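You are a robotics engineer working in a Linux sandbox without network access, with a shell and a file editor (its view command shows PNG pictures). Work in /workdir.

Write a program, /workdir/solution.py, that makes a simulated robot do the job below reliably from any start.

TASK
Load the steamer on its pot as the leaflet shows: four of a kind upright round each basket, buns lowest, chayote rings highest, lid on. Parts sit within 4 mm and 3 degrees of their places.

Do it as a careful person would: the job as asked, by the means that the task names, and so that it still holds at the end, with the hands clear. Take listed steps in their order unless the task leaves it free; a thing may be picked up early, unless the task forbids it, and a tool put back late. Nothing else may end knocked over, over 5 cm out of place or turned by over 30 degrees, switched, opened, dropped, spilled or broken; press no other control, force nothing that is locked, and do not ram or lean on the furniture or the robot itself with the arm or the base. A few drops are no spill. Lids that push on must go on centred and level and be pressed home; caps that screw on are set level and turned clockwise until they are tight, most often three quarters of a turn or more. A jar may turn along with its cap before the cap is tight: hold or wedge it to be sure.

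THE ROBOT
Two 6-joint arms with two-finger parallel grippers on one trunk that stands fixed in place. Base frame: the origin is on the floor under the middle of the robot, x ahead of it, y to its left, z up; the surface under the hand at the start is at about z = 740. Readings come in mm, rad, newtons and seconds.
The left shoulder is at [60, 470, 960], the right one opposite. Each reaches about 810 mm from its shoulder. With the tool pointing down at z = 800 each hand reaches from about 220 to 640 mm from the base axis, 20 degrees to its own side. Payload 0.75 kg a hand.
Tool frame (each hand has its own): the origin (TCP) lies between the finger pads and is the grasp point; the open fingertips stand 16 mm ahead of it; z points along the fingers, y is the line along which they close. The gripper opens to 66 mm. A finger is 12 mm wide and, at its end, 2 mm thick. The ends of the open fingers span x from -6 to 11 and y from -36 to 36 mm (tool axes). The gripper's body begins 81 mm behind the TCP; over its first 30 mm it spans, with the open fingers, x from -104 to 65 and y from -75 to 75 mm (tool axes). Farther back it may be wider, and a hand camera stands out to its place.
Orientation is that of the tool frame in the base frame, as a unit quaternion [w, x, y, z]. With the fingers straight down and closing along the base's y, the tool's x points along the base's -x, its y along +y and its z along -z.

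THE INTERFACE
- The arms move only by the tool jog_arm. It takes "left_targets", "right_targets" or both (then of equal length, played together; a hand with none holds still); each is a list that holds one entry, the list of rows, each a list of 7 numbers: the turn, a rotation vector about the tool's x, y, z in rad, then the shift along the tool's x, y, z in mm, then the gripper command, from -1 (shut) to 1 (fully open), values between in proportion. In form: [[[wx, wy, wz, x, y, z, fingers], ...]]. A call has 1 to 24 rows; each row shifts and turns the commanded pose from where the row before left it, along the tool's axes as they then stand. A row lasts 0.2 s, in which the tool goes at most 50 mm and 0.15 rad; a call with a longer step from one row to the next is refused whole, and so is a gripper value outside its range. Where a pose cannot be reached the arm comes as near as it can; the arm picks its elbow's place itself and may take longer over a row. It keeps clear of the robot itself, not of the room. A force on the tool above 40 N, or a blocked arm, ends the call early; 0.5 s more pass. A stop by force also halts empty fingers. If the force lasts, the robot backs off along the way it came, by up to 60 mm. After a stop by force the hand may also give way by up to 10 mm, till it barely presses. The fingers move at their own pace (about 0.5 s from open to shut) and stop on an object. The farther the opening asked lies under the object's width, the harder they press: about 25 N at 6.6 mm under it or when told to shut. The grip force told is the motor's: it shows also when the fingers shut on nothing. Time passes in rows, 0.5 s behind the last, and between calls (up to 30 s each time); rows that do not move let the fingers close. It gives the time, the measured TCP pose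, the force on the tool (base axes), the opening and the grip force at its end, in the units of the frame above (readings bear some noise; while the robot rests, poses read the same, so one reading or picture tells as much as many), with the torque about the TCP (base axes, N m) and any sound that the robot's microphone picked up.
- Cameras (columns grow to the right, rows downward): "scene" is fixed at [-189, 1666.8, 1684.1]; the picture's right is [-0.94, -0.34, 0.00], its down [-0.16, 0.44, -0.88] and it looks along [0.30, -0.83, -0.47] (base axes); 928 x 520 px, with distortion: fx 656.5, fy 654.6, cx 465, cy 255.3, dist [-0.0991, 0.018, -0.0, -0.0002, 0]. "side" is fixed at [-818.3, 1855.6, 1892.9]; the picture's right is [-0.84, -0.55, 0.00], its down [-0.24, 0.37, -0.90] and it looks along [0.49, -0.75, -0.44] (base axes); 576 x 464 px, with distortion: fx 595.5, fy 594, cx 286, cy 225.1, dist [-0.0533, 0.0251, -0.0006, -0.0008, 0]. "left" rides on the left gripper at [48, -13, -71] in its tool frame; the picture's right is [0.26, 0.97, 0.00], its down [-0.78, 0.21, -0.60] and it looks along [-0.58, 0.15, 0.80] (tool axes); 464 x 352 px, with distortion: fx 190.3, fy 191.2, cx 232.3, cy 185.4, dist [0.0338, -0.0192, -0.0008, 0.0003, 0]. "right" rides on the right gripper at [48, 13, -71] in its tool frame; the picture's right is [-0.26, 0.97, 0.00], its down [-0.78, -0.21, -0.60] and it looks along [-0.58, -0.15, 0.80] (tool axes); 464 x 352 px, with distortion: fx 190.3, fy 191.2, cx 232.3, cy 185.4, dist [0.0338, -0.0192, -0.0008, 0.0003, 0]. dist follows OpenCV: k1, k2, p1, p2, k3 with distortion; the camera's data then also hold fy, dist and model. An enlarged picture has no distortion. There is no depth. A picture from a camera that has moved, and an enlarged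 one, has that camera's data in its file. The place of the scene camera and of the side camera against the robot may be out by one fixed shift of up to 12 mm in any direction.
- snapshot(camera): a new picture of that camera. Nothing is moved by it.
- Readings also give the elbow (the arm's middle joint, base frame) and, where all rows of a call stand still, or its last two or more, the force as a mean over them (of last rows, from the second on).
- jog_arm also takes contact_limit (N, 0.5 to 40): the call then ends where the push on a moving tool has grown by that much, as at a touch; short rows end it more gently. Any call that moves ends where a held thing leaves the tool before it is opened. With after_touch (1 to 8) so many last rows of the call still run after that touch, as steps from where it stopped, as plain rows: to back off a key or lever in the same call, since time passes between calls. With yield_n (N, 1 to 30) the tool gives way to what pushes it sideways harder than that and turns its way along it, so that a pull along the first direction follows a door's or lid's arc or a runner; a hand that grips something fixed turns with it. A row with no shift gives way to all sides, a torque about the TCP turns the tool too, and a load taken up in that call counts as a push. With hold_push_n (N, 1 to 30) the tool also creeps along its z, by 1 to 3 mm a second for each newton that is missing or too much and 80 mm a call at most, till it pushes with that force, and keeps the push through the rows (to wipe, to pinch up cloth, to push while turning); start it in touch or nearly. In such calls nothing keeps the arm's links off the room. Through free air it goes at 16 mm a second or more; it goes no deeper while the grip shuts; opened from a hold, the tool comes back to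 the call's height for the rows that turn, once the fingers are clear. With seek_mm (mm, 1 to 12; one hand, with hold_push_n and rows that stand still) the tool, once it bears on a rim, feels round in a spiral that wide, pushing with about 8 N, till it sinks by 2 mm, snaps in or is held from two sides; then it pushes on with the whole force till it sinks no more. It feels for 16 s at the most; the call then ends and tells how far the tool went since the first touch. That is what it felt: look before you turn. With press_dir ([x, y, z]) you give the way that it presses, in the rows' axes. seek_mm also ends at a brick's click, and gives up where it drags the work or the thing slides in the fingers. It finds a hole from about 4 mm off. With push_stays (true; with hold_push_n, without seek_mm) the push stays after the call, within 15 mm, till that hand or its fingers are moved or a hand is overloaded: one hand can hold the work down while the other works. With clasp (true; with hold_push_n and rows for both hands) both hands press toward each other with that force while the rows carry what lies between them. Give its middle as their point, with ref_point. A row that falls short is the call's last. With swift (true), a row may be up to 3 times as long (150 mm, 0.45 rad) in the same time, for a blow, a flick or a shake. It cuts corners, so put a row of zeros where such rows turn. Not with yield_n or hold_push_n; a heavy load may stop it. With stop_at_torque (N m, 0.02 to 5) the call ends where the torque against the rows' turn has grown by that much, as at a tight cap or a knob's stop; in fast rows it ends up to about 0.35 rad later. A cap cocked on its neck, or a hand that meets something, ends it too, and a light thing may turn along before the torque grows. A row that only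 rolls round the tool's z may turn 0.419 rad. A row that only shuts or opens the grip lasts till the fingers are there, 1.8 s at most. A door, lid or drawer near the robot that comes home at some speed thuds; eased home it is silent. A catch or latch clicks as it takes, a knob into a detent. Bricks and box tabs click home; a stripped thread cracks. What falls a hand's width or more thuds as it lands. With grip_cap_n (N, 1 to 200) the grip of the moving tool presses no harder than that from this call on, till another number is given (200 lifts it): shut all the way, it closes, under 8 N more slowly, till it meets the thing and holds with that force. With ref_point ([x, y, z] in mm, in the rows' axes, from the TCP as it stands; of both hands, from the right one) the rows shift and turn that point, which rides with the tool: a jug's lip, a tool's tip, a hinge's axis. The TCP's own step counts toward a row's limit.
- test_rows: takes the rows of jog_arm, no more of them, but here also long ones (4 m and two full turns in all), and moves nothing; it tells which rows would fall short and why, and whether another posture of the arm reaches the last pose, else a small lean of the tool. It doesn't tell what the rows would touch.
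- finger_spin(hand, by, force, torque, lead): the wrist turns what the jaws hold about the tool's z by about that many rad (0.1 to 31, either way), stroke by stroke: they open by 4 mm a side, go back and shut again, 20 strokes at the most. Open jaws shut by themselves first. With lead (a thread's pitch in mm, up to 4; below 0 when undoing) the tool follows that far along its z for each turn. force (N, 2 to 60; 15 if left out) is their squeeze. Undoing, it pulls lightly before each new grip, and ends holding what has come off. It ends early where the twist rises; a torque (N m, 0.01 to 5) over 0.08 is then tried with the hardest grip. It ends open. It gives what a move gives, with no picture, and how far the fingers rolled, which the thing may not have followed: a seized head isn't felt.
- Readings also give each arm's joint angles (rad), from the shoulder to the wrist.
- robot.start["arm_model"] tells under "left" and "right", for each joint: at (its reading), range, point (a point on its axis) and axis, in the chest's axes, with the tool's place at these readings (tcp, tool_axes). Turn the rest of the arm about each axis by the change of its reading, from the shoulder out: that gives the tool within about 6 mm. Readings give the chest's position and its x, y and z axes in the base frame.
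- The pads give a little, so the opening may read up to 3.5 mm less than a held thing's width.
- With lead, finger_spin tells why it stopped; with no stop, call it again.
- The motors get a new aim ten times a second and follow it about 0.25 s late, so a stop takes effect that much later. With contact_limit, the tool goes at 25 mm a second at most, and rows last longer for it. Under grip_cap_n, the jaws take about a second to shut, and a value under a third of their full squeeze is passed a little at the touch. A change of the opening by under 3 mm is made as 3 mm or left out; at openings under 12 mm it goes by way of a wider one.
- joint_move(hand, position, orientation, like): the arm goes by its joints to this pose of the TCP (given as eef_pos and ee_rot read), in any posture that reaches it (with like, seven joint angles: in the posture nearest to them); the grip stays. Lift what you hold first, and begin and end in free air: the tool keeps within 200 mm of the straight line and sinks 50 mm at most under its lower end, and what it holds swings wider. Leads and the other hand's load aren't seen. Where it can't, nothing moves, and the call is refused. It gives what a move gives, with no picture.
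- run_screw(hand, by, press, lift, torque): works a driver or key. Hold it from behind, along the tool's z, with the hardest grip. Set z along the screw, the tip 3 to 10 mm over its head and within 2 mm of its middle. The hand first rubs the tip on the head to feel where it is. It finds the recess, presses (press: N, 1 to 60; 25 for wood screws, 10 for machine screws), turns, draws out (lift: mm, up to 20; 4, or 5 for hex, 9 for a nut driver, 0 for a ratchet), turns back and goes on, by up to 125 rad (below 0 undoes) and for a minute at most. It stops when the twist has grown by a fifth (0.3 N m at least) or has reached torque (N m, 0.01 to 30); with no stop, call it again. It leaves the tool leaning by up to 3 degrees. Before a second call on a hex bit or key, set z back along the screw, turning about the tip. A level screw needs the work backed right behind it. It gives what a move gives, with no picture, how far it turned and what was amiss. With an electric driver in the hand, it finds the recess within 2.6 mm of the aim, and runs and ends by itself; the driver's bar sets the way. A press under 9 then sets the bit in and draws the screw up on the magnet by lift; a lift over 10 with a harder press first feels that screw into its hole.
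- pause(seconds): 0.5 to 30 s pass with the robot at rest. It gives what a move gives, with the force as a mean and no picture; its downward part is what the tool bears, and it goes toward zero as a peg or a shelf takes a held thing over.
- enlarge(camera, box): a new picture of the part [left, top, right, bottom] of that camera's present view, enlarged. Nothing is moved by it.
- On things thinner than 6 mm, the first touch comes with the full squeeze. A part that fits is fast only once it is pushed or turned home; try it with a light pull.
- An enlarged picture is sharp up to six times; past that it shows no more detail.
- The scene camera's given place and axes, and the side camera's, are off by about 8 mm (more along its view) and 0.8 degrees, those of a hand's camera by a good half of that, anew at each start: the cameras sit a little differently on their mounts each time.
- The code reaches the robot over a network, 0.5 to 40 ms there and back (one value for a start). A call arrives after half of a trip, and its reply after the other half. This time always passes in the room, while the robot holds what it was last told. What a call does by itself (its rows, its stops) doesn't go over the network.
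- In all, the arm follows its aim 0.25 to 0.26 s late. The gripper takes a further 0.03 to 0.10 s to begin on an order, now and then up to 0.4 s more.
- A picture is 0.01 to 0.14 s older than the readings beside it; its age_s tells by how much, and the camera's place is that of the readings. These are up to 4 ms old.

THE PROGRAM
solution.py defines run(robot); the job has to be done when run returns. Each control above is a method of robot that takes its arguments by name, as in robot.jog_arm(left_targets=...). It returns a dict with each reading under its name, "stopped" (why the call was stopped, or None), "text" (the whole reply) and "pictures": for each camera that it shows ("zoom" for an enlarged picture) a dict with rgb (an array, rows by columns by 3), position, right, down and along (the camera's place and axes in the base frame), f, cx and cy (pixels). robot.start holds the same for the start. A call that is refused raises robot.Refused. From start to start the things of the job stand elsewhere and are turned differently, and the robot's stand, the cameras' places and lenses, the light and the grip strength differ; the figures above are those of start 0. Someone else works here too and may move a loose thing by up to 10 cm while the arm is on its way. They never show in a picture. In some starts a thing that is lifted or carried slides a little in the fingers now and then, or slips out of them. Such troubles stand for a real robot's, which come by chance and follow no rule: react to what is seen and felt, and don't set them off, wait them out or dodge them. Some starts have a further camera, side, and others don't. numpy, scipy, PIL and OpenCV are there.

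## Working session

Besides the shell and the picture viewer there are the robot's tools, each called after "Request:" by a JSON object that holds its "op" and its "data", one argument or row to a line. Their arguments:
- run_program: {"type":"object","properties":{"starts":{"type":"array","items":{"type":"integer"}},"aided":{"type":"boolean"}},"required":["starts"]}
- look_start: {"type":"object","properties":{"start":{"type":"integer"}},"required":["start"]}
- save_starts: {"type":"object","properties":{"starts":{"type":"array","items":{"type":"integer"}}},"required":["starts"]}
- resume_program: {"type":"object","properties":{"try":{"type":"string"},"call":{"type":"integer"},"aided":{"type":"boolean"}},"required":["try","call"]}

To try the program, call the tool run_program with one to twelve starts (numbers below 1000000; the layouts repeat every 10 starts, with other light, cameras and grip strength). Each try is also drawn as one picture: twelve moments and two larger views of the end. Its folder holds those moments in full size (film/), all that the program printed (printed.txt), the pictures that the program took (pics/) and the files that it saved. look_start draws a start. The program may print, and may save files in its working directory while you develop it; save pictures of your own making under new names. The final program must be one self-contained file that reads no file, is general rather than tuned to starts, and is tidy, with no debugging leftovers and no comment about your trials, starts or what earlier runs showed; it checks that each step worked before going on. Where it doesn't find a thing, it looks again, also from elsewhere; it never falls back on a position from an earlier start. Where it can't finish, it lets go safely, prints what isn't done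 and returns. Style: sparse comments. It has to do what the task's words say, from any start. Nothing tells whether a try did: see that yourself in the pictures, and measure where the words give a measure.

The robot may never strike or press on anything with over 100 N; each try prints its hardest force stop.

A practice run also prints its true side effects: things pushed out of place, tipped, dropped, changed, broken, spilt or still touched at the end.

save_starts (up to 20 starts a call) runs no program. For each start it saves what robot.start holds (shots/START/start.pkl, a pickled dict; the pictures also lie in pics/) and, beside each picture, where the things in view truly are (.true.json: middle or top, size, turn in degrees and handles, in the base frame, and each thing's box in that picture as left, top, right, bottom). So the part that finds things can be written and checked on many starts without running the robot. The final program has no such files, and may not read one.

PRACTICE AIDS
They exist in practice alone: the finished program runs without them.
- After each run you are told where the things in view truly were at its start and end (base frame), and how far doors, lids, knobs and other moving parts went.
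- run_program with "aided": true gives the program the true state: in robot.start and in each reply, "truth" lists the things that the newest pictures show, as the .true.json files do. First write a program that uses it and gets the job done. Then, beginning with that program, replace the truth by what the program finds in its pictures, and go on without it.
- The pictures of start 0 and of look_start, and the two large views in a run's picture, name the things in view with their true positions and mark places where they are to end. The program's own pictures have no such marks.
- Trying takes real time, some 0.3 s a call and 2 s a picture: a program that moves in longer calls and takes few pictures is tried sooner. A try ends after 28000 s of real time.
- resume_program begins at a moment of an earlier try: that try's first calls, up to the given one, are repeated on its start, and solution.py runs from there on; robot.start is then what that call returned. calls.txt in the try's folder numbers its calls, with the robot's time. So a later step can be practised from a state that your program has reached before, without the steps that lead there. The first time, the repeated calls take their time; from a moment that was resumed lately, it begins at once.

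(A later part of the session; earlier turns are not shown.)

Request:
{"op": "run_program", "data": {
  "starts": [200,201,202,203,204,205,206,207,208,209]
}}

```text
start 200: the program ran to its end; ended at 1301 s after 751 calls; force stops 0; side effects: none; picture: runs/027_start200/film.png
truly, at the start (base frame, mm): small steamer pot middle [466.0, 77.0, 775.0], turned -11.0 degrees; small bamboo basket middle [334.0, 336.0, 778.0], turned -91.0 degrees; white bun middle [497.0, -170.0, 765.0], turned -8.0 degrees; white bun middle [281.0, -222.0, 765.0], turned 173.0 degrees; white bun middle [612.0, -219.0, 755.0], turned 43.0 degrees; white bun middle [439.0, -378.0, 765.0], turned 111.0 degrees; small bamboo basket middle [500.0, 333.0, 778.0], turned -66.0 degrees; yellow pork dumpling middle [570.0, -282.0, 766.0], turned 102.0 degrees; yellow pork dumpling middle [488.0, -292.0, 766.0], turned 87.0 degrees; yellow pork dumpling middle [351.0, -378.0, 766.0], turned 96.0 degrees; yellow pork dumpling middle [536.0, -364.0, 766.0], turned -62.0 degrees; small bamboo basket middle [336.0, 502.0, 778.0], turned -41.0 degrees; stuffed chayote ring middle [464.0, -73.0, 763.0], turned 30.0 degrees; stuffed chayote ring middle [284.0, -98.0, 763.0], turned -69.0 degrees; stuffed chayote ring middle [343.0, -181.0, 763.0], turned -39.0 degrees; stuffed chayote ring middle [278.0, -407.0, 758.0], turned 35.0 degrees
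truly, at the end (base frame, mm): small steamer pot middle [466.0, 77.0, 775.0], turned -11.0 degrees; small bamboo basket middle [465.0, 79.0, 830.0], turned -11.0 degrees; white bun middle [485.0, 47.0, 829.0], turned -88.0 degrees; white bun middle [434.0, 58.0, 829.0], turned 88.0 degrees; white bun middle [496.0, 98.0, 829.0], turned -37.0 degrees; small bamboo basket middle [465.0, 78.0, 878.0], turned 168.0 degrees; yellow pork dumpling middle [496.0, 98.0, 878.0], turned -65.0 degrees; yellow pork dumpling middle [445.0, 108.0, 878.0], turned 42.0 degrees; yellow pork dumpling middle [434.0, 57.0, 878.0], turned -27.0 degrees; small bamboo basket middle [465.0, 78.0, 926.0], turned -12.0 degrees; stuffed chayote ring middle [497.0, 97.0, 923.0], turned 81.0 degrees; stuffed chayote ring middle [486.0, 47.0, 923.0], turned -34.0 degrees; stuffed chayote ring middle [444.0, 108.0, 923.0], turned 159.0 degrees; woven steamer lid middle [467.0, 79.0, 970.0], turned 78.0 degrees; blue board middle [418.0, 418.0, 745.0], turned -91.0 degrees; black board middle [433.0, -230.0, 745.0], turned -90.0 degrees
The steamer is loaded.

start 201: the program ran to its end; ended at 1315 s after 774 calls; force stops 0; side effects: none; picture: runs/027_start201/film.png
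truly, at the start (base frame, mm): small steamer pot middle [481.0, 23.0, 775.0], turned -91.0 degrees; small bamboo basket middle [341.0, 272.0, 778.0], turned -95.0 degrees; white bun middle [286.0, -293.0, 765.0], turned 163.0 degrees; white bun middle [329.0, -111.0, 765.0], turned -103.0 degrees; white bun middle [367.0, -305.0, 765.0], turned -165.0 degrees; white bun middle [374.0, -429.0, 765.0], turned 20.0 degrees; small bamboo basket middle [506.0, 259.0, 778.0], turned -70.0 degrees; yellow pork dumpling middle [580.0, -348.0, 766.0], turned 34.0 degrees; yellow pork dumpling middle [447.0, -401.0, 766.0], turned 78.0 degrees; yellow pork dumpling middle [566.0, -262.0, 766.0], turned -92.0 degrees; yellow pork dumpling middle [512.0, -226.0, 766.0], turned -78.0 degrees; small bamboo basket middle [354.0, 438.0, 778.0], turned -45.0 degrees; stuffed chayote ring middle [417.0, -163.0, 763.0], turned -110.0 degrees; stuffed chayote ring middle [342.0, -367.0, 763.0], turned 104.0 degrees; stuffed chayote ring middle [260.0, -379.0, 759.0], turned 135.0 degrees; stuffed chayote ring middle [558.0, -148.0, 763.0], turned 55.0 degrees
truly, at the end (base frame, mm): small steamer pot middle [481.0, 23.0, 775.0], turned -91.0 degrees; small bamboo basket middle [480.0, 23.0, 830.0], turned 90.0 degrees; white bun middle [507.0, 49.0, 829.0], turned -15.0 degrees; white bun middle [507.0, -4.0, 829.0], turned -67.0 degrees; white bun middle [453.0, -3.0, 829.0], turned -90.0 degrees; white bun middle [456.0, 49.0, 829.0], turned -21.0 degrees; small bamboo basket middle [481.0, 23.0, 878.0], turned 90.0 degrees; yellow pork dumpling middle [454.0, 50.0, 878.0], turned -4.0 degrees; yellow pork dumpling middle [506.0, -3.0, 878.0], turned -142.0 degrees; yellow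 pork dumpling middle [455.0, -2.0, 878.0], turned -9.0 degrees; small bamboo basket middle [479.0, 22.0, 926.0], turned 90.0 degrees; stuffed chayote ring middle [453.0, 50.0, 923.0], turned -111.0 degrees; stuffed chayote ring middle [507.0, 49.0, 923.0], turned -96.0 degrees; stuffed chayote ring middle [453.0, -2.0, 923.0], turned 81.0 degrees; stuffed chayote ring middle [505.0, -3.0, 923.0], turned 16.0 degrees; woven steamer lid middle [479.0, 23.0, 970.0], turned 0.0 degrees
The steamer is loaded.

start 202: the program ran to its end; ended at 1312 s after 751 calls; force stops 0; side effects: none; picture: runs/027_start202/film.png
truly, at the start (base frame, mm): small steamer pot middle [508.0, 93.0, 775.0], turned -107.0 degrees; small bamboo basket middle [380.0, 347.0, 778.0], turned -93.0 degrees; white bun middle [430.0, -92.0, 765.0], turned -92.0 degrees; white bun middle [331.0, -317.0, 765.0], turned 137.0 degrees; white bun middle [627.0, -209.0, 765.0], turned 148.0 degrees; white bun middle [365.0, -392.0, 759.0], turned -112.0 degrees; small bamboo basket middle [546.0, 339.0, 778.0], turned -68.0 degrees; yellow pork dumpling middle [335.0, -255.0, 766.0], turned 37.0 degrees; yellow pork dumpling middle [457.0, -365.0, 766.0], turned 83.0 degrees; yellow pork dumpling middle [431.0, -217.0, 766.0], turned 102.0 degrees; yellow pork dumpling middle [541.0, -198.0, 766.0], turned 34.0 degrees; small bamboo basket middle [347.0, 514.0, 778.0], turned 86.0 degrees; stuffed chayote ring middle [652.0, -288.0, 758.0], turned -57.0 degrees; stuffed chayote ring middle [324.0, -189.0, 763.0], turned 45.0 degrees; stuffed chayote ring middle [552.0, -335.0, 763.0], turned 97.0 degrees; stuffed chayote ring middle [483.0, -90.0, 763.0], turned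 79.0 degrees
truly, at the end (base frame, mm): small steamer pot middle [508.0, 93.0, 775.0], turned -107.0 degrees; small bamboo basket middle [508.0, 94.0, 830.0], turned 73.0 degrees; white bun middle [526.0, 60.0, 829.0], turned -95.0 degrees; white bun middle [541.0, 112.0, 829.0], turned -9.0 degrees; white bun middle [476.0, 76.0, 829.0], turned -65.0 degrees; white bun middle [490.0, 125.0, 829.0], turned 83.0 degrees; small bamboo basket middle [508.0, 94.0, 878.0], turned -106.0 degrees; yellow pork dumpling middle [526.0, 63.0, 878.0], turned 144.0 degrees; yellow pork dumpling middle [540.0, 112.0, 878.0], turned 134.0 degrees; yellow pork dumpling middle [491.0, 127.0, 878.0], turned 46.0 degrees; yellow pork dumpling middle [475.0, 76.0, 878.0], turned 88.0 degrees; small bamboo basket middle [509.0, 94.0, 926.0], turned -106.0 degrees; stuffed chayote ring middle [526.0, 62.0, 923.0], turned 68.0 degrees; stuffed chayote ring middle [541.0, 112.0, 923.0], turned -114.0 degrees; stuffed chayote ring middle [475.0, 75.0, 923.0], turned 133.0 degrees; woven steamer lid middle [509.0, 94.0, 970.0], turned -16.0 degrees
The steamer is loaded.

start 203: the program ran to its end; ended at 1078 s after 636 calls; force stops 0; side effects: none; picture: runs/027_start203/film.png
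truly, at the start (base frame, mm): small steamer pot middle [554.0, 121.0, 775.0], turned -88.0 degrees; small bamboo basket middle [441.0, 363.0, 778.0], turned -93.0 degrees; white bun middle [430.0, -171.0, 765.0], turned 2.0 degrees; white bun middle [494.0, -362.0, 755.0], turned 121.0 degrees; white bun middle [381.0, -310.0, 765.0], turned -86.0 degrees; white bun middle [437.0, -60.0, 765.0], turned 100.0 degrees; small bamboo basket middle [607.0, 355.0, 778.0], turned -68.0 degrees; yellow pork dumpling middle [334.0, -154.0, 755.0], turned -93.0 degrees; yellow pork dumpling middle [675.0, -93.0, 766.0], turned 75.0 degrees; yellow pork dumpling middle [574.0, -257.0, 766.0], turned 137.0 degrees; yellow pork dumpling middle [397.0, -1.0, 756.0], turned -97.0 degrees; small bamboo basket middle [438.0, 597.0, 778.0], turned 177.0 degrees; stuffed chayote ring middle [511.0, -282.0, 763.0], turned -133.0 degrees; stuffed chayote ring middle [528.0, -182.0, 763.0], turned -102.0 degrees; stuffed chayote ring middle [686.0, -199.0, 763.0], turned 76.0 degrees; stuffed chayote ring middle [644.0, -301.0, 763.0], turned 155.0 degrees
truly, at the end (base frame, mm): small steamer pot middle [554.0, 121.0, 775.0], turned -88.0 degrees; small bamboo basket middle [554.0, 122.0, 830.0], turned -88.0 degrees; white bun middle [529.0, 95.0, 829.0], turned -135.0 degrees; white bun middle [527.0, 146.0, 829.0], turned -134.0 degrees; white bun middle [579.0, 149.0, 829.0], turned -126.0 degrees; white bun middle [581.0, 96.0, 829.0], turned 117.0 degrees; small bamboo basket middle [553.0, 121.0, 878.0], turned -86.0 degrees; yellow pork dumpling middle [334.0, -154.0, 755.0], turned -93.0 degrees; yellow pork dumpling middle [579.0, 149.0, 878.0], turned 149.0 degrees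; yellow pork dumpling middle [529.0, 95.0, 878.0], turned 39.0 degrees; yellow pork dumpling middle [581.0, 96.0, 878.0], turned -53.0 degrees; small bamboo basket middle [438.0, 597.0, 778.0], turned 177.0 degrees; stuffed chayote ring middle [511.0, -282.0, 763.0], turned -133.0 degrees; stuffed chayote ring middle [528.0, -182.0, 763.0], turned -102.0 degrees; stuffed chayote ring middle [686.0, -199.0, 763.0], turned 76.0 degrees; stuffed chayote ring middle [644.0, -301.0, 763.0], turned 155.0 degrees
Stopped because a chayote is not where it was. Not done: set four dumplings round it; put on the basket for the chayotes; set four chayotes round it; put on the lid.

start 204: the program ran to its end; ended at 1213 s after 683 calls; force stops 0; side effects: none; picture: runs/027_start204/film.png
truly, at the start (base frame, mm): small steamer pot middle [481.0, 135.0, 775.0], turned 76.0 degrees; small bamboo basket middle [351.0, 384.0, 778.0], turned -92.0 degrees; white bun middle [292.0, -116.0, 765.0], turned 166.0 degrees; white bun middle [281.0, -46.0, 765.0], turned -158.0 degrees; white bun middle [323.0, -175.0, 765.0], turned 37.0 degrees; white bun middle [630.0, -95.0, 753.0], turned 115.0 degrees; small bamboo basket middle [517.0, 379.0, 778.0], turned -67.0 degrees; yellow pork dumpling middle [447.0, -21.0, 766.0], turned 92.0 degrees; yellow pork dumpling middle [284.0, -252.0, 766.0], turned 152.0 degrees; yellow pork dumpling middle [497.0, -375.0, 755.0], turned -174.0 degrees; yellow pork dumpling middle [523.0, -165.0, 766.0], turned 77.0 degrees; small bamboo basket middle [356.0, 550.0, 778.0], turned -42.0 degrees; stuffed chayote ring middle [420.0, -105.0, 763.0], turned 104.0 degrees; stuffed chayote ring middle [355.0, -291.0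, 763.0], turned -93.0 degrees; stuffed chayote ring middle [610.0, -216.0, 753.0], turned 74.0 degrees; stuffed chayote ring middle [425.0, -176.0, 763.0], turned 172.0 degrees
truly, at the end (base frame, mm): small steamer pot middle [481.0, 135.0, 775.0], turned 76.0 degrees; small bamboo basket middle [480.0, 134.0, 830.0], turned 76.0 degrees; white bun middle [461.0, 167.0, 829.0], turned 23.0 degrees; white bun middle [512.0, 153.0, 829.0], turned 31.0 degrees; white bun middle [449.0, 114.0, 829.0], turned -106.0 degrees; white bun middle [499.0, 103.0, 829.0], turned 19.0 degrees; small bamboo basket middle [480.0, 135.0, 878.0], turned 76.0 degrees; yellow pork dumpling middle [512.0, 154.0, 878.0], turned 149.0 degrees; yellow pork dumpling middle [461.0, 167.0, 878.0], turned 91.0 degrees; yellow pork dumpling middle [499.0, 104.0, 878.0], turned 44.0 degrees; yellow pork dumpling middle [449.0, 115.0, 878.0], turned 107.0 degrees; small bamboo basket middle [480.0, 135.0, 926.0], turned -104.0 degrees; stuffed chayote ring middle [512.0, 155.0, 923.0], turned -173.0 degrees; stuffed chayote ring middle [462.0, 167.0, 923.0], turned 152.0 degrees; stuffed chayote ring middle [448.0, 116.0, 923.0], turned -155.0 degrees; stuffed chayote ring middle [500.0, 103.0, 923.0], turned -135.0 degrees
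The steamer is loaded.

start 205: the program ran to its end; ended at 1632 s after 896 calls; force stops 0; side effects: none; picture: runs/027_start205/film.png
truly, at the start (base frame, mm): small steamer pot middle [493.0, 39.0, 775.0], turned -173.0 degrees; small bamboo basket middle [398.0, 280.0, 778.0], turned -91.0 degrees; white bun middle [507.0, -159.0, 765.0], turned -1.0 degrees; white bun middle [326.0, -461.0, 755.0], turned -33.0 degrees; white bun middle [623.0, -200.0, 765.0], turned 142.0 degrees; white bun middle [457.0, -429.0, 765.0], turned -151.0 degrees; small bamboo basket middle [564.0, 276.0, 778.0], turned -66.0 degrees; yellow pork dumpling middle [345.0, -343.0, 766.0], turned -171.0 degrees; yellow pork dumpling middle [466.0, -371.0, 766.0], turned 128.0 degrees; yellow pork dumpling middle [332.0, -76.0, 755.0], turned -10.0 degrees; yellow pork dumpling middle [324.0, -280.0, 766.0], turned -169.0 degrees; small bamboo basket middle [402.0, 446.0, 778.0], turned -41.0 degrees; stuffed chayote ring middle [675.0, -264.0, 757.0], turned 91.0 degrees; stuffed chayote ring middle [345.0, -163.0, 763.0], turned 108.0 degrees; stuffed chayote ring middle [617.0, -424.0, 763.0], turned 95.0 degrees; stuffed chayote ring middle [585.0, -307.0, 763.0], turned -19.0 degrees
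truly, at the end (base frame, mm): small steamer pot middle [493.0, 39.0, 775.0], turned -173.0 degrees; small bamboo basket middle [492.0, 38.0, 830.0], turned -173.0 degrees; white bun middle [522.0, 15.0, 829.0], turned -177.0 degrees; white bun middle [465.0, 60.0, 829.0], turned 17.0 degrees; white bun middle [516.0, 67.0, 829.0], turned 131.0 degrees; white bun middle [470.0, 9.0, 829.0], turned -76.0 degrees; small bamboo basket middle [493.0, 39.0, 878.0], turned -173.0 degrees; yellow pork dumpling middle [470.0, 10.0, 878.0], turned -50.0 degrees; yellow pork dumpling middle [515.0, 68.0, 878.0], turned 4.0 degrees; yellow pork dumpling middle [464.0, 60.0, 878.0], turned -31.0 degrees; yellow pork dumpling middle [523.0, 16.0, 878.0], turned 16.0 degrees; small bamboo basket middle [493.0, 38.0, 926.0], turned -172.0 degrees; stuffed chayote ring middle [515.0, 67.0, 923.0], turned 171.0 degrees; stuffed chayote ring middle [462.0, 62.0, 923.0], turned 162.0 degrees; stuffed chayote ring middle [471.0, 9.0, 923.0], turned -148.0 degrees; stuffed chayote ring middle [522.0, 15.0, 923.0], turned 112.0 degrees
The steamer is loaded.

start 206: the program ran to its end; ended at 998 s after 581 calls; force stops 0; side effects: none; picture: runs/027_start206/film.png
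truly, at the start (base frame, mm): small steamer pot middle [542.0, -18.0, 775.0], turned -90.0 degrees; small bamboo basket middle [387.0, 203.0, 778.0], turned -88.0 degrees; white bun middle [650.0, -437.0, 765.0], turned 86.0 degrees; white bun middle [370.0, -254.0, 765.0], turned 1.0 degrees; white bun middle [488.0, -381.0, 765.0], turned -137.0 degrees; white bun middle [543.0, -473.0, 765.0], turned 61.0 degrees; small bamboo basket middle [553.0, 208.0, 778.0], turned -63.0 degrees; yellow pork dumpling middle [332.0, -142.0, 755.0], turned 6.0 degrees; yellow pork dumpling middle [552.0, -389.0, 766.0], turned -19.0 degrees; yellow pork dumpling middle [434.0, -218.0, 766.0], turned 30.0 degrees; yellow pork dumpling middle [615.0, -528.0, 755.0], turned -5.0 degrees; small bamboo basket middle [352.0, 378.0, 778.0], turned 88.0 degrees; stuffed chayote ring middle [627.0, -356.0, 763.0], turned 58.0 degrees; stuffed chayote ring middle [337.0, -469.0, 763.0], turned 26.0 degrees; stuffed chayote ring middle [520.0, -181.0, 763.0], turned 75.0 degrees; stuffed chayote ring middle [629.0, -214.0, 763.0], turned -158.0 degrees
truly, at the end (base frame, mm): small steamer pot middle [507.0, -37.0, 775.0], turned -92.0 degrees; small bamboo basket middle [506.0, -38.0, 830.0], turned 88.0 degrees; white bun middle [532.0, -64.0, 829.0], turned 145.0 degrees; white bun middle [534.0, -11.0, 829.0], turned -154.0 degrees; white bun middle [479.0, -64.0, 829.0], turned -97.0 degrees; white bun middle [480.0, -10.0, 829.0], turned 139.0 degrees; small bamboo basket middle [506.0, -37.0, 878.0], turned -92.0 degrees; yellow pork dumpling middle [479.0, -62.0, 878.0], turned -132.0 degrees; yellow pork dumpling middle [481.0, -10.0, 878.0], turned -146.0 degrees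; yellow pork dumpling middle [533.0, -11.0, 878.0], turned 131.0 degrees; yellow pork dumpling middle [532.0, -64.0, 878.0], turned -39.0 degrees; small bamboo basket middle [506.0, -37.0, 926.0], turned -92.0 degrees; stuffed chayote ring middle [480.0, -9.0, 923.0], turned -135.0 degrees; stuffed chayote ring middle [532.0, -63.0, 923.0], turned -169.0 degrees; stuffed chayote ring middle [479.0, -61.0, 923.0], turned -29.0 degrees; stuffed chayote ring middle [533.0, -10.0, 923.0], turned -105.0 degrees
The steamer is loaded.

start 207: the program ran to its end; ended at 1302 s after 734 calls; force stops 0; side effects: none; picture: runs/027_start207/film.png
truly, at the start (base frame, mm): small steamer pot middle [389.0, 103.0, 775.0], turned -6.0 degrees; small bamboo basket middle [351.0, 358.0, 778.0], turned -94.0 degrees; white bun middle [313.0, -24.0, 765.0], turned -179.0 degrees; white bun middle [586.0, -45.0, 765.0], turned -167.0 degrees; white bun middle [375.0, -389.0, 753.0], turned -63.0 degrees; white bun middle [254.0, -181.0, 755.0], turned -139.0 degrees; small bamboo basket middle [516.0, 345.0, 778.0], turned -69.0 degrees; yellow pork dumpling middle [367.0, -173.0, 766.0], turned 28.0 degrees; yellow pork dumpling middle [420.0, -81.0, 766.0], turned 126.0 degrees; yellow pork dumpling middle [633.0, -153.0, 755.0], turned 85.0 degrees; yellow pork dumpling middle [432.0, -326.0, 766.0], turned -92.0 degrees; small bamboo basket middle [363.0, 523.0, 778.0], turned -44.0 degrees; stuffed chayote ring middle [299.0, -108.0, 763.0], turned 33.0 degrees; stuffed chayote ring middle [234.0, -344.0, 757.0], turned -94.0 degrees; stuffed chayote ring middle [462.0, -216.0, 763.0], turned -20.0 degrees; stuffed chayote ring middle [571.0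, -328.0, 763.0], turned -31.0 degrees
truly, at the end (base frame, mm): small steamer pot middle [389.0, 103.0, 775.0], turned -6.0 degrees; small bamboo basket middle [388.0, 103.0, 830.0], turned -6.0 degrees; white bun middle [413.0, 73.0, 829.0], turned 128.0 degrees; white bun middle [364.0, 131.0, 829.0], turned -68.0 degrees; white bun middle [358.0, 79.0, 829.0], turned -31.0 degrees; small bamboo basket middle [388.0, 103.0, 878.0], turned 175.0 degrees; yellow pork dumpling middle [417.0, 126.0, 878.0], turned 58.0 degrees; yellow pork dumpling middle [413.0, 73.0, 878.0], turned 109.0 degrees; yellow pork dumpling middle [359.0, 79.0, 878.0], turned -180.0 degrees; yellow pork dumpling middle [365.0, 131.0, 878.0], turned 42.0 degrees; small bamboo basket middle [389.0, 103.0, 926.0], turned 174.0 degrees; stuffed chayote ring middle [413.0, 74.0, 923.0], turned 73.0 degrees; stuffed chayote ring middle [365.0, 131.0, 923.0], turned 156.0 degrees; stuffed chayote ring middle [360.0, 80.0, 923.0], turned -125.0 degrees; woven steamer lid middle [389.0, 105.0, 970.0], turned -96.0 degrees; blue board middle [440.0, 434.0, 745.0], turned -94.0 degrees
The steamer is loaded.

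start 208: the program ran to its end; ended at 1447 s after 813 calls; force stops 0; side effects: none; picture: runs/027_start208/film.png
truly, at the start (base frame, mm): small steamer pot middle [474.0, 22.0, 775.0], turned -3.0 degrees; small bamboo basket middle [397.0, 238.0, 778.0], turned -96.0 degrees; white bun middle [494.0, -510.0, 755.0], turned 111.0 degrees; white bun middle [405.0, -328.0, 765.0], turned 174.0 degrees; white bun middle [339.0, -359.0, 765.0], turned -155.0 degrees; white bun middle [482.0, -395.0, 765.0], turned -47.0 degrees; small bamboo basket middle [562.0, 219.0, 778.0], turned -71.0 degrees; yellow pork dumpling middle [627.0, -246.0, 766.0], turned -131.0 degrees; yellow pork dumpling middle [562.0, -346.0, 766.0], turned -10.0 degrees; yellow pork dumpling middle [546.0, -529.0, 755.0], turned 176.0 degrees; yellow pork dumpling middle [305.0, -226.0, 756.0], turned -75.0 degrees; small bamboo basket middle [415.0, 403.0, 778.0], turned -46.0 degrees; stuffed chayote ring middle [614.0, -178.0, 763.0], turned -172.0 degrees; stuffed chayote ring middle [518.0, -232.0, 763.0], turned -179.0 degrees; stuffed chayote ring middle [308.0, -419.0, 759.0], turned -160.0 degrees; stuffed chayote ring middle [323.0, -503.0, 759.0], turned -162.0 degrees
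truly, at the end (base frame, mm): small steamer pot middle [474.0, 22.0, 775.0], turned -3.0 degrees; small bamboo basket middle [473.0, 21.0, 830.0], turned 177.0 degrees; white bun middle [448.0, 50.0, 829.0], turned -18.0 degrees; white bun middle [499.0, -6.0, 829.0], turned -45.0 degrees; white bun middle [501.0, 47.0, 829.0], turned 108.0 degrees; white bun middle [446.0, -3.0, 829.0], turned -69.0 degrees; small bamboo basket middle [473.0, 21.0, 878.0], turned 177.0 degrees; yellow pork dumpling middle [449.0, 50.0, 878.0], turned -175.0 degrees; yellow pork dumpling middle [499.0, -6.0, 878.0], turned 144.0 degrees; yellow pork dumpling middle [499.0, 47.0, 878.0], turned 46.0 degrees; yellow pork dumpling middle [446.0, -3.0, 878.0], turned 22.0 degrees; small bamboo basket middle [474.0, 23.0, 926.0], turned -3.0 degrees; stuffed chayote ring middle [499.0, -5.0, 923.0], turned 136.0 degrees; stuffed chayote ring middle [450.0, 51.0, 923.0], turned -42.0 degrees; stuffed chayote ring middle [445.0, -1.0, 923.0], turned -83.0 degrees; stuffed chayote ring middle [502.0, 47.0, 923.0], turned -55.0 degrees
The steamer is loaded.

start 209: the program ran to its end; ended at 1080 s after 592 calls; force stops 0; side effects: none; picture: runs/027_start209/film.png
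truly, at the start (base frame, mm): small steamer pot middle [481.0, -34.0, 775.0], turned 9.0 degrees; small bamboo basket middle [381.0, 214.0, 778.0], turned -93.0 degrees; white bun middle [292.0, -443.0, 759.0], turned 94.0 degrees; white bun middle [505.0, -493.0, 765.0], turned 9.0 degrees; white bun middle [402.0, -239.0, 765.0], turned 96.0 degrees; white bun middle [402.0, -483.0, 765.0], turned 174.0 degrees; small bamboo basket middle [547.0, 206.0, 778.0], turned -68.0 degrees; yellow pork dumpling middle [638.0, -251.0, 766.0], turned -70.0 degrees; yellow pork dumpling middle [668.0, -442.0, 755.0], turned -88.0 degrees; yellow pork dumpling middle [341.0, -503.0, 756.0], turned 160.0 degrees; yellow pork dumpling middle [489.0, -411.0, 766.0], turned -168.0 degrees; small bamboo basket middle [356.0, 455.0, 775.0], turned 3.0 degrees; stuffed chayote ring middle [652.0, -312.0, 759.0], turned 108.0 degrees; stuffed chayote ring middle [553.0, -261.0, 763.0], turned -93.0 degrees; stuffed chayote ring middle [419.0, -342.0, 763.0], turned -103.0 degrees; stuffed chayote ring middle [589.0, -495.0, 763.0], turned -177.0 degrees
truly, at the end (base frame, mm): small steamer pot middle [481.0, -34.0, 775.0], turned 9.0 degrees; small bamboo basket middle [480.0, -35.0, 878.0], turned -172.0 degrees; white bun middle [510.0, -57.0, 829.0], turned -87.0 degrees; white bun middle [458.0, -64.0, 829.0], turned 64.0 degrees; white bun middle [502.0, -5.0, 829.0], turned -48.0 degrees; white bun middle [450.0, -11.0, 829.0], turned -114.0 degrees; small bamboo basket middle [480.0, -35.0, 926.0], turned 9.0 degrees; yellow pork dumpling middle [458.0, -65.0, 878.0], turned -29.0 degrees; yellow pork dumpling middle [510.0, -56.0, 878.0], turned -133.0 degrees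; yellow pork dumpling middle [503.0, -5.0, 878.0], turned 77.0 degrees; small bamboo basket middle [480.0, -35.0, 830.0], turned -171.0 degrees; stuffed chayote ring middle [450.0, -12.0, 923.0], turned -174.0 degrees; stuffed chayote ring middle [458.0, -64.0, 923.0], turned -39.0 degrees; stuffed chayote ring middle [502.0, -5.0, 923.0], turned 111.0 degrees; stuffed chayote ring middle [510.0, -56.0, 923.0], turned -62.0 degrees; woven steamer lid middle [480.0, -35.0, 970.0], turned -81.0 degrees
The steamer is loaded.
```

```bash
cd /workdir; ls runs/027_start203; cat runs/027_start203/printed.txt; ls runs/027_start203/pics | wc -l; wc -l runs/027_start203/calls.txt; cmp solution.py /tmp/final_v1.py && echo same
```

```text
calls.txt
film
film.png
pics
printed.txt
solution.py
Stopped because a chayote is not where it was. Not done: set four dumplings round it; put on the basket for the chayotes; set four chayotes round it; put on the lid.
430
636 runs/027_start203/calls.txt
same
```

View /workdir/runs/027_start203/film.png

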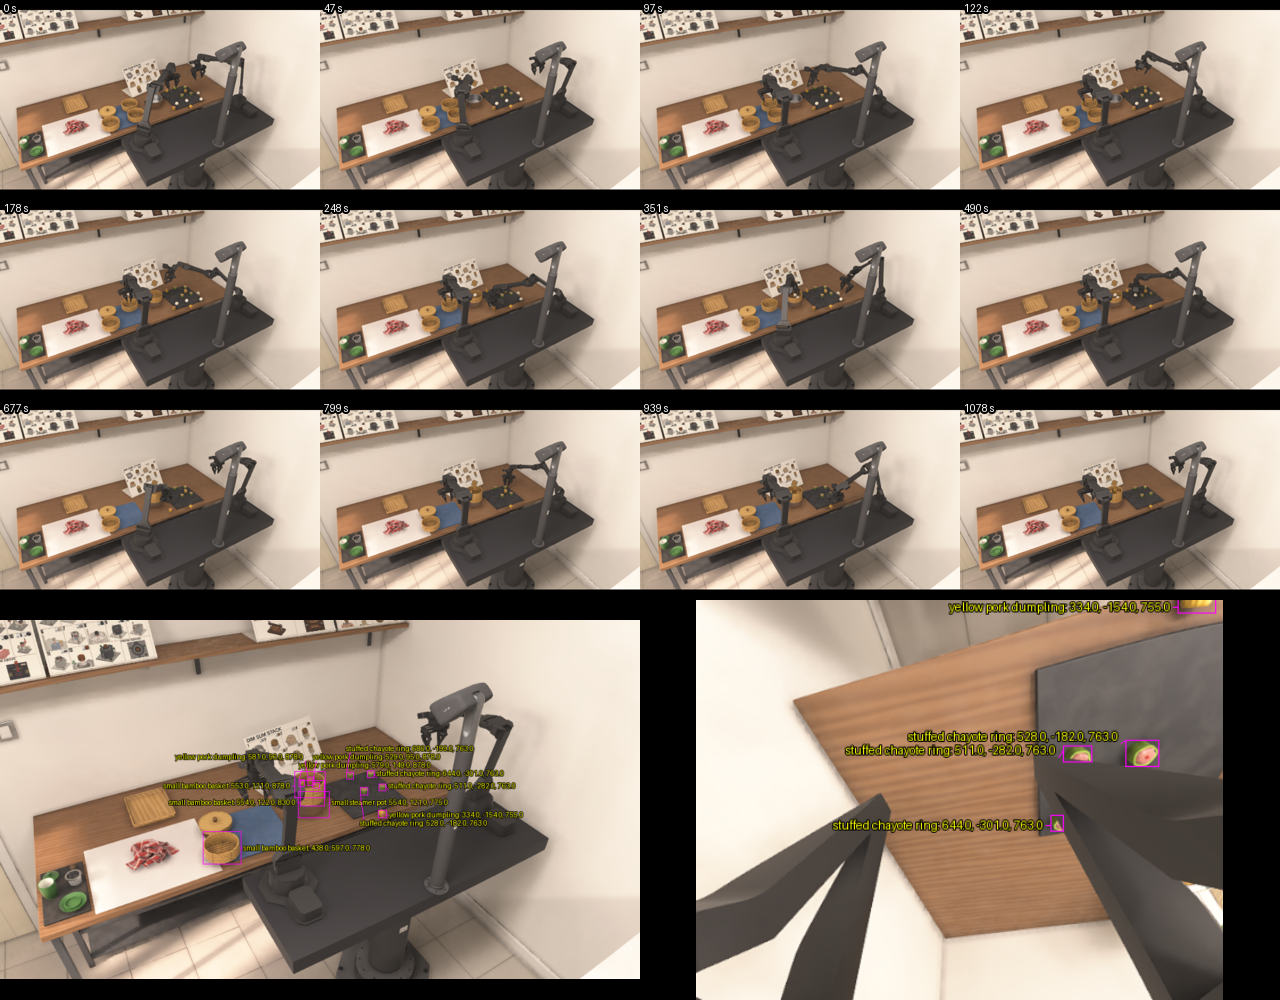

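```bash
cd /workdir; cat src/i_job.py
```

```text
# ---------------------------------------------------------------- the job

class Cook(Server):
    """Goes through the leaflet's steps, and tries again where one fails."""

    @property
    def faults(self):
        """What can end a step; a fit to a useless picture ends in one of the last three."""
        return Trouble, self.robot.Refused, ValueError, IndexError, cv2.error

    def free_hands(self):
        for arm in self.arms:
            if arm.held:
                arm.set_fingers(0)
                if grips_well(arm, arm.held):
                    self.put_back(arm)
                else:
                    self.note_fall(arm)
            elif clearance(arm.body(*arm.pose()), self.posts()) < 12:
                arm.set_fingers(max(arm.width, 33 * (arm.fingers + 1)))
                arm.rise(50, 0.3)

    def take_stock(self):
        """Reads both arms anew, since a stop takes away their aims."""
        reply = self.robot.pause(seconds=1.0)
        for arm in self.arms:
            arm.note(reply)
            arm.aim = None

    def recover(self, trouble):
        """Gets both hands empty and clear after a step that failed."""
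        for _ in range(4):
            try:
                if isinstance(trouble, (Halt, self.robot.Refused)):
                    self.take_stock()
                return self.free_hands()
            except self.faults as further:
                self.log('T', len(self.robot.log), 'in recovery', str(further)[:90])
                trouble = further
                self.setbacks += 1
        raise trouble

    def note_fall(self, arm):
        """Enters a thing that has slipped out, at the place under the hand."""
        thing, top = arm.holding(), self.stack[-1]
        arm.let_go()
        arm.rise(40)
        print(f'A {thing.kind} has slipped out of the {arm.side} hand.')
        if thing.kind in FOODS:
            self.unsure = self.unsure or apart(thing.at, top.at) < 130
            level = MAT + FOODS[thing.kind].foot
        else:
            level = MAT + HEIGHT[thing.kind]
            self.fallen.add(thing.kind)
        if apart(thing.at, top.at) > 70:
            self.loose.append(Thing(thing.kind, at_height(thing.at, level), about(2, thing.yaw)))
        elif thing.kind not in FOODS:
            level = self.place_for(thing.kind)[2]
            self.loose.append(Thing(thing.kind, at_height(thing.at, level), about(2, thing.yaw)))

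    def attempt(self, step, *arguments):
        """Does a step; after a failure, gets ready for another attempt."""
        try:
            step(*arguments)
        except self.faults as trouble:
            self.log('T', len(self.robot.log), (str(trouble) if isinstance(trouble, Trouble) else repr(trouble))[:90])
            self.setbacks += 1
            self.recover(trouble)
            if self.setbacks > 8:
                raise
            if self.setbacks > 2:
                self.tidy_up()
            return False
        self.setbacks = 0
        return True

    def insist(self, step, *arguments):
        while not self.attempt(step, *arguments):
            pass

    def put_on_basket(self):
        """Stacks a basket; the pot is first slid nearer if need be, by more than a few cm only as a last resort."""
        while len(self.stack) == 1 and len(self.shifts) < 4:
            pot, again = self.stack[0], sum(self.shifts) > 30
            self.stack.append(Thing('basket', self.place_for('basket'), pot.axes))
            worst = self.slot_ratings('bun').max(0).min()
            self.stack.pop()
            if worst > (-3.5 if again else -1.3) and apart(pot.at, self.left.shoulder) < (715 if again else 700):
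                break
            self.shift_pot(42 if again else 42 - sum(self.shifts))
        self.stack_up('basket')

    def review_food(self, kind):
        """Examines the other pieces if this kind is not to be found, since one may have been mistaken."""
        pieces = self.pieces()
        for piece in pieces:
            piece.kind = piece.kind if piece.kind in self.kinds_left() else kind
        if self.setbacks > 3 and all(piece.kind != kind for piece in pieces):
            for piece in pieces:
                if piece in self.loose:
                    self.examine_food(piece)

    def serve_next(self, kind, tolerance):
        self.review_food(kind)
        astray = [piece for piece in self.served if self.misfit(piece, kind) > tolerance]
        piece = max(astray, key=lambda piece: self.vary(self.misfit(piece, kind) / 50)) if astray else self.search(kind)
        if not astray:
            self.examine_food(piece)
        self.serve(kind, piece)

    def fill(self, kind):
        """Serves until a look into the basket shows four pieces in their places."""
        for step in range(45):
            tolerance = min(2.6 + 0.07 * max(step - 14, 0), 3.6)
            full = len(self.served) == 4 and all(self.misfit(piece, kind) < tolerance for piece in self.served)
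            if full or self.unsure:
                setbacks, self.setbacks = self.setbacks, 0
                self.insist(self.check_basket)
                self.setbacks = setbacks
                if len(self.served) == 4 and all(self.misfit(piece, kind) < tolerance + 0.2 for piece in self.served):
                    return
            self.attempt(self.serve_next, kind, tolerance)
        raise Trouble(f'the {kind}s did not get into their places')

    def tidy_up(self):
        """Puts down what is held, and takes both hands away."""
        for arm in 2 * self.arms:
            try:
                self.free_hands()
                self.park(arm)
            except self.faults:
                self.take_stock()


def run(robot):
    cook = Cook(robot)
    steps = [('find the pot and the parts', cook.insist, cook.survey)]
    for kind in FOODS:
        steps += [(f'put on the basket for the {kind}s', cook.insist, cook.put_on_basket),
                  (f'set four {kind}s round it', cook.fill, kind)]
    steps.append(('put on the lid', cook.insist, cook.stack_up, 'lid'))
    try:
        while steps:
            _, step, *arguments = steps[0]
            step(*arguments)
            steps.pop(0)
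        print('The steamer is loaded.')
    except cook.faults as trouble:
        print(f'Stopped because {trouble}. Not done: ' + '; '.join(step[0] for step in steps) + '.')
    cook.tidy_up()
```

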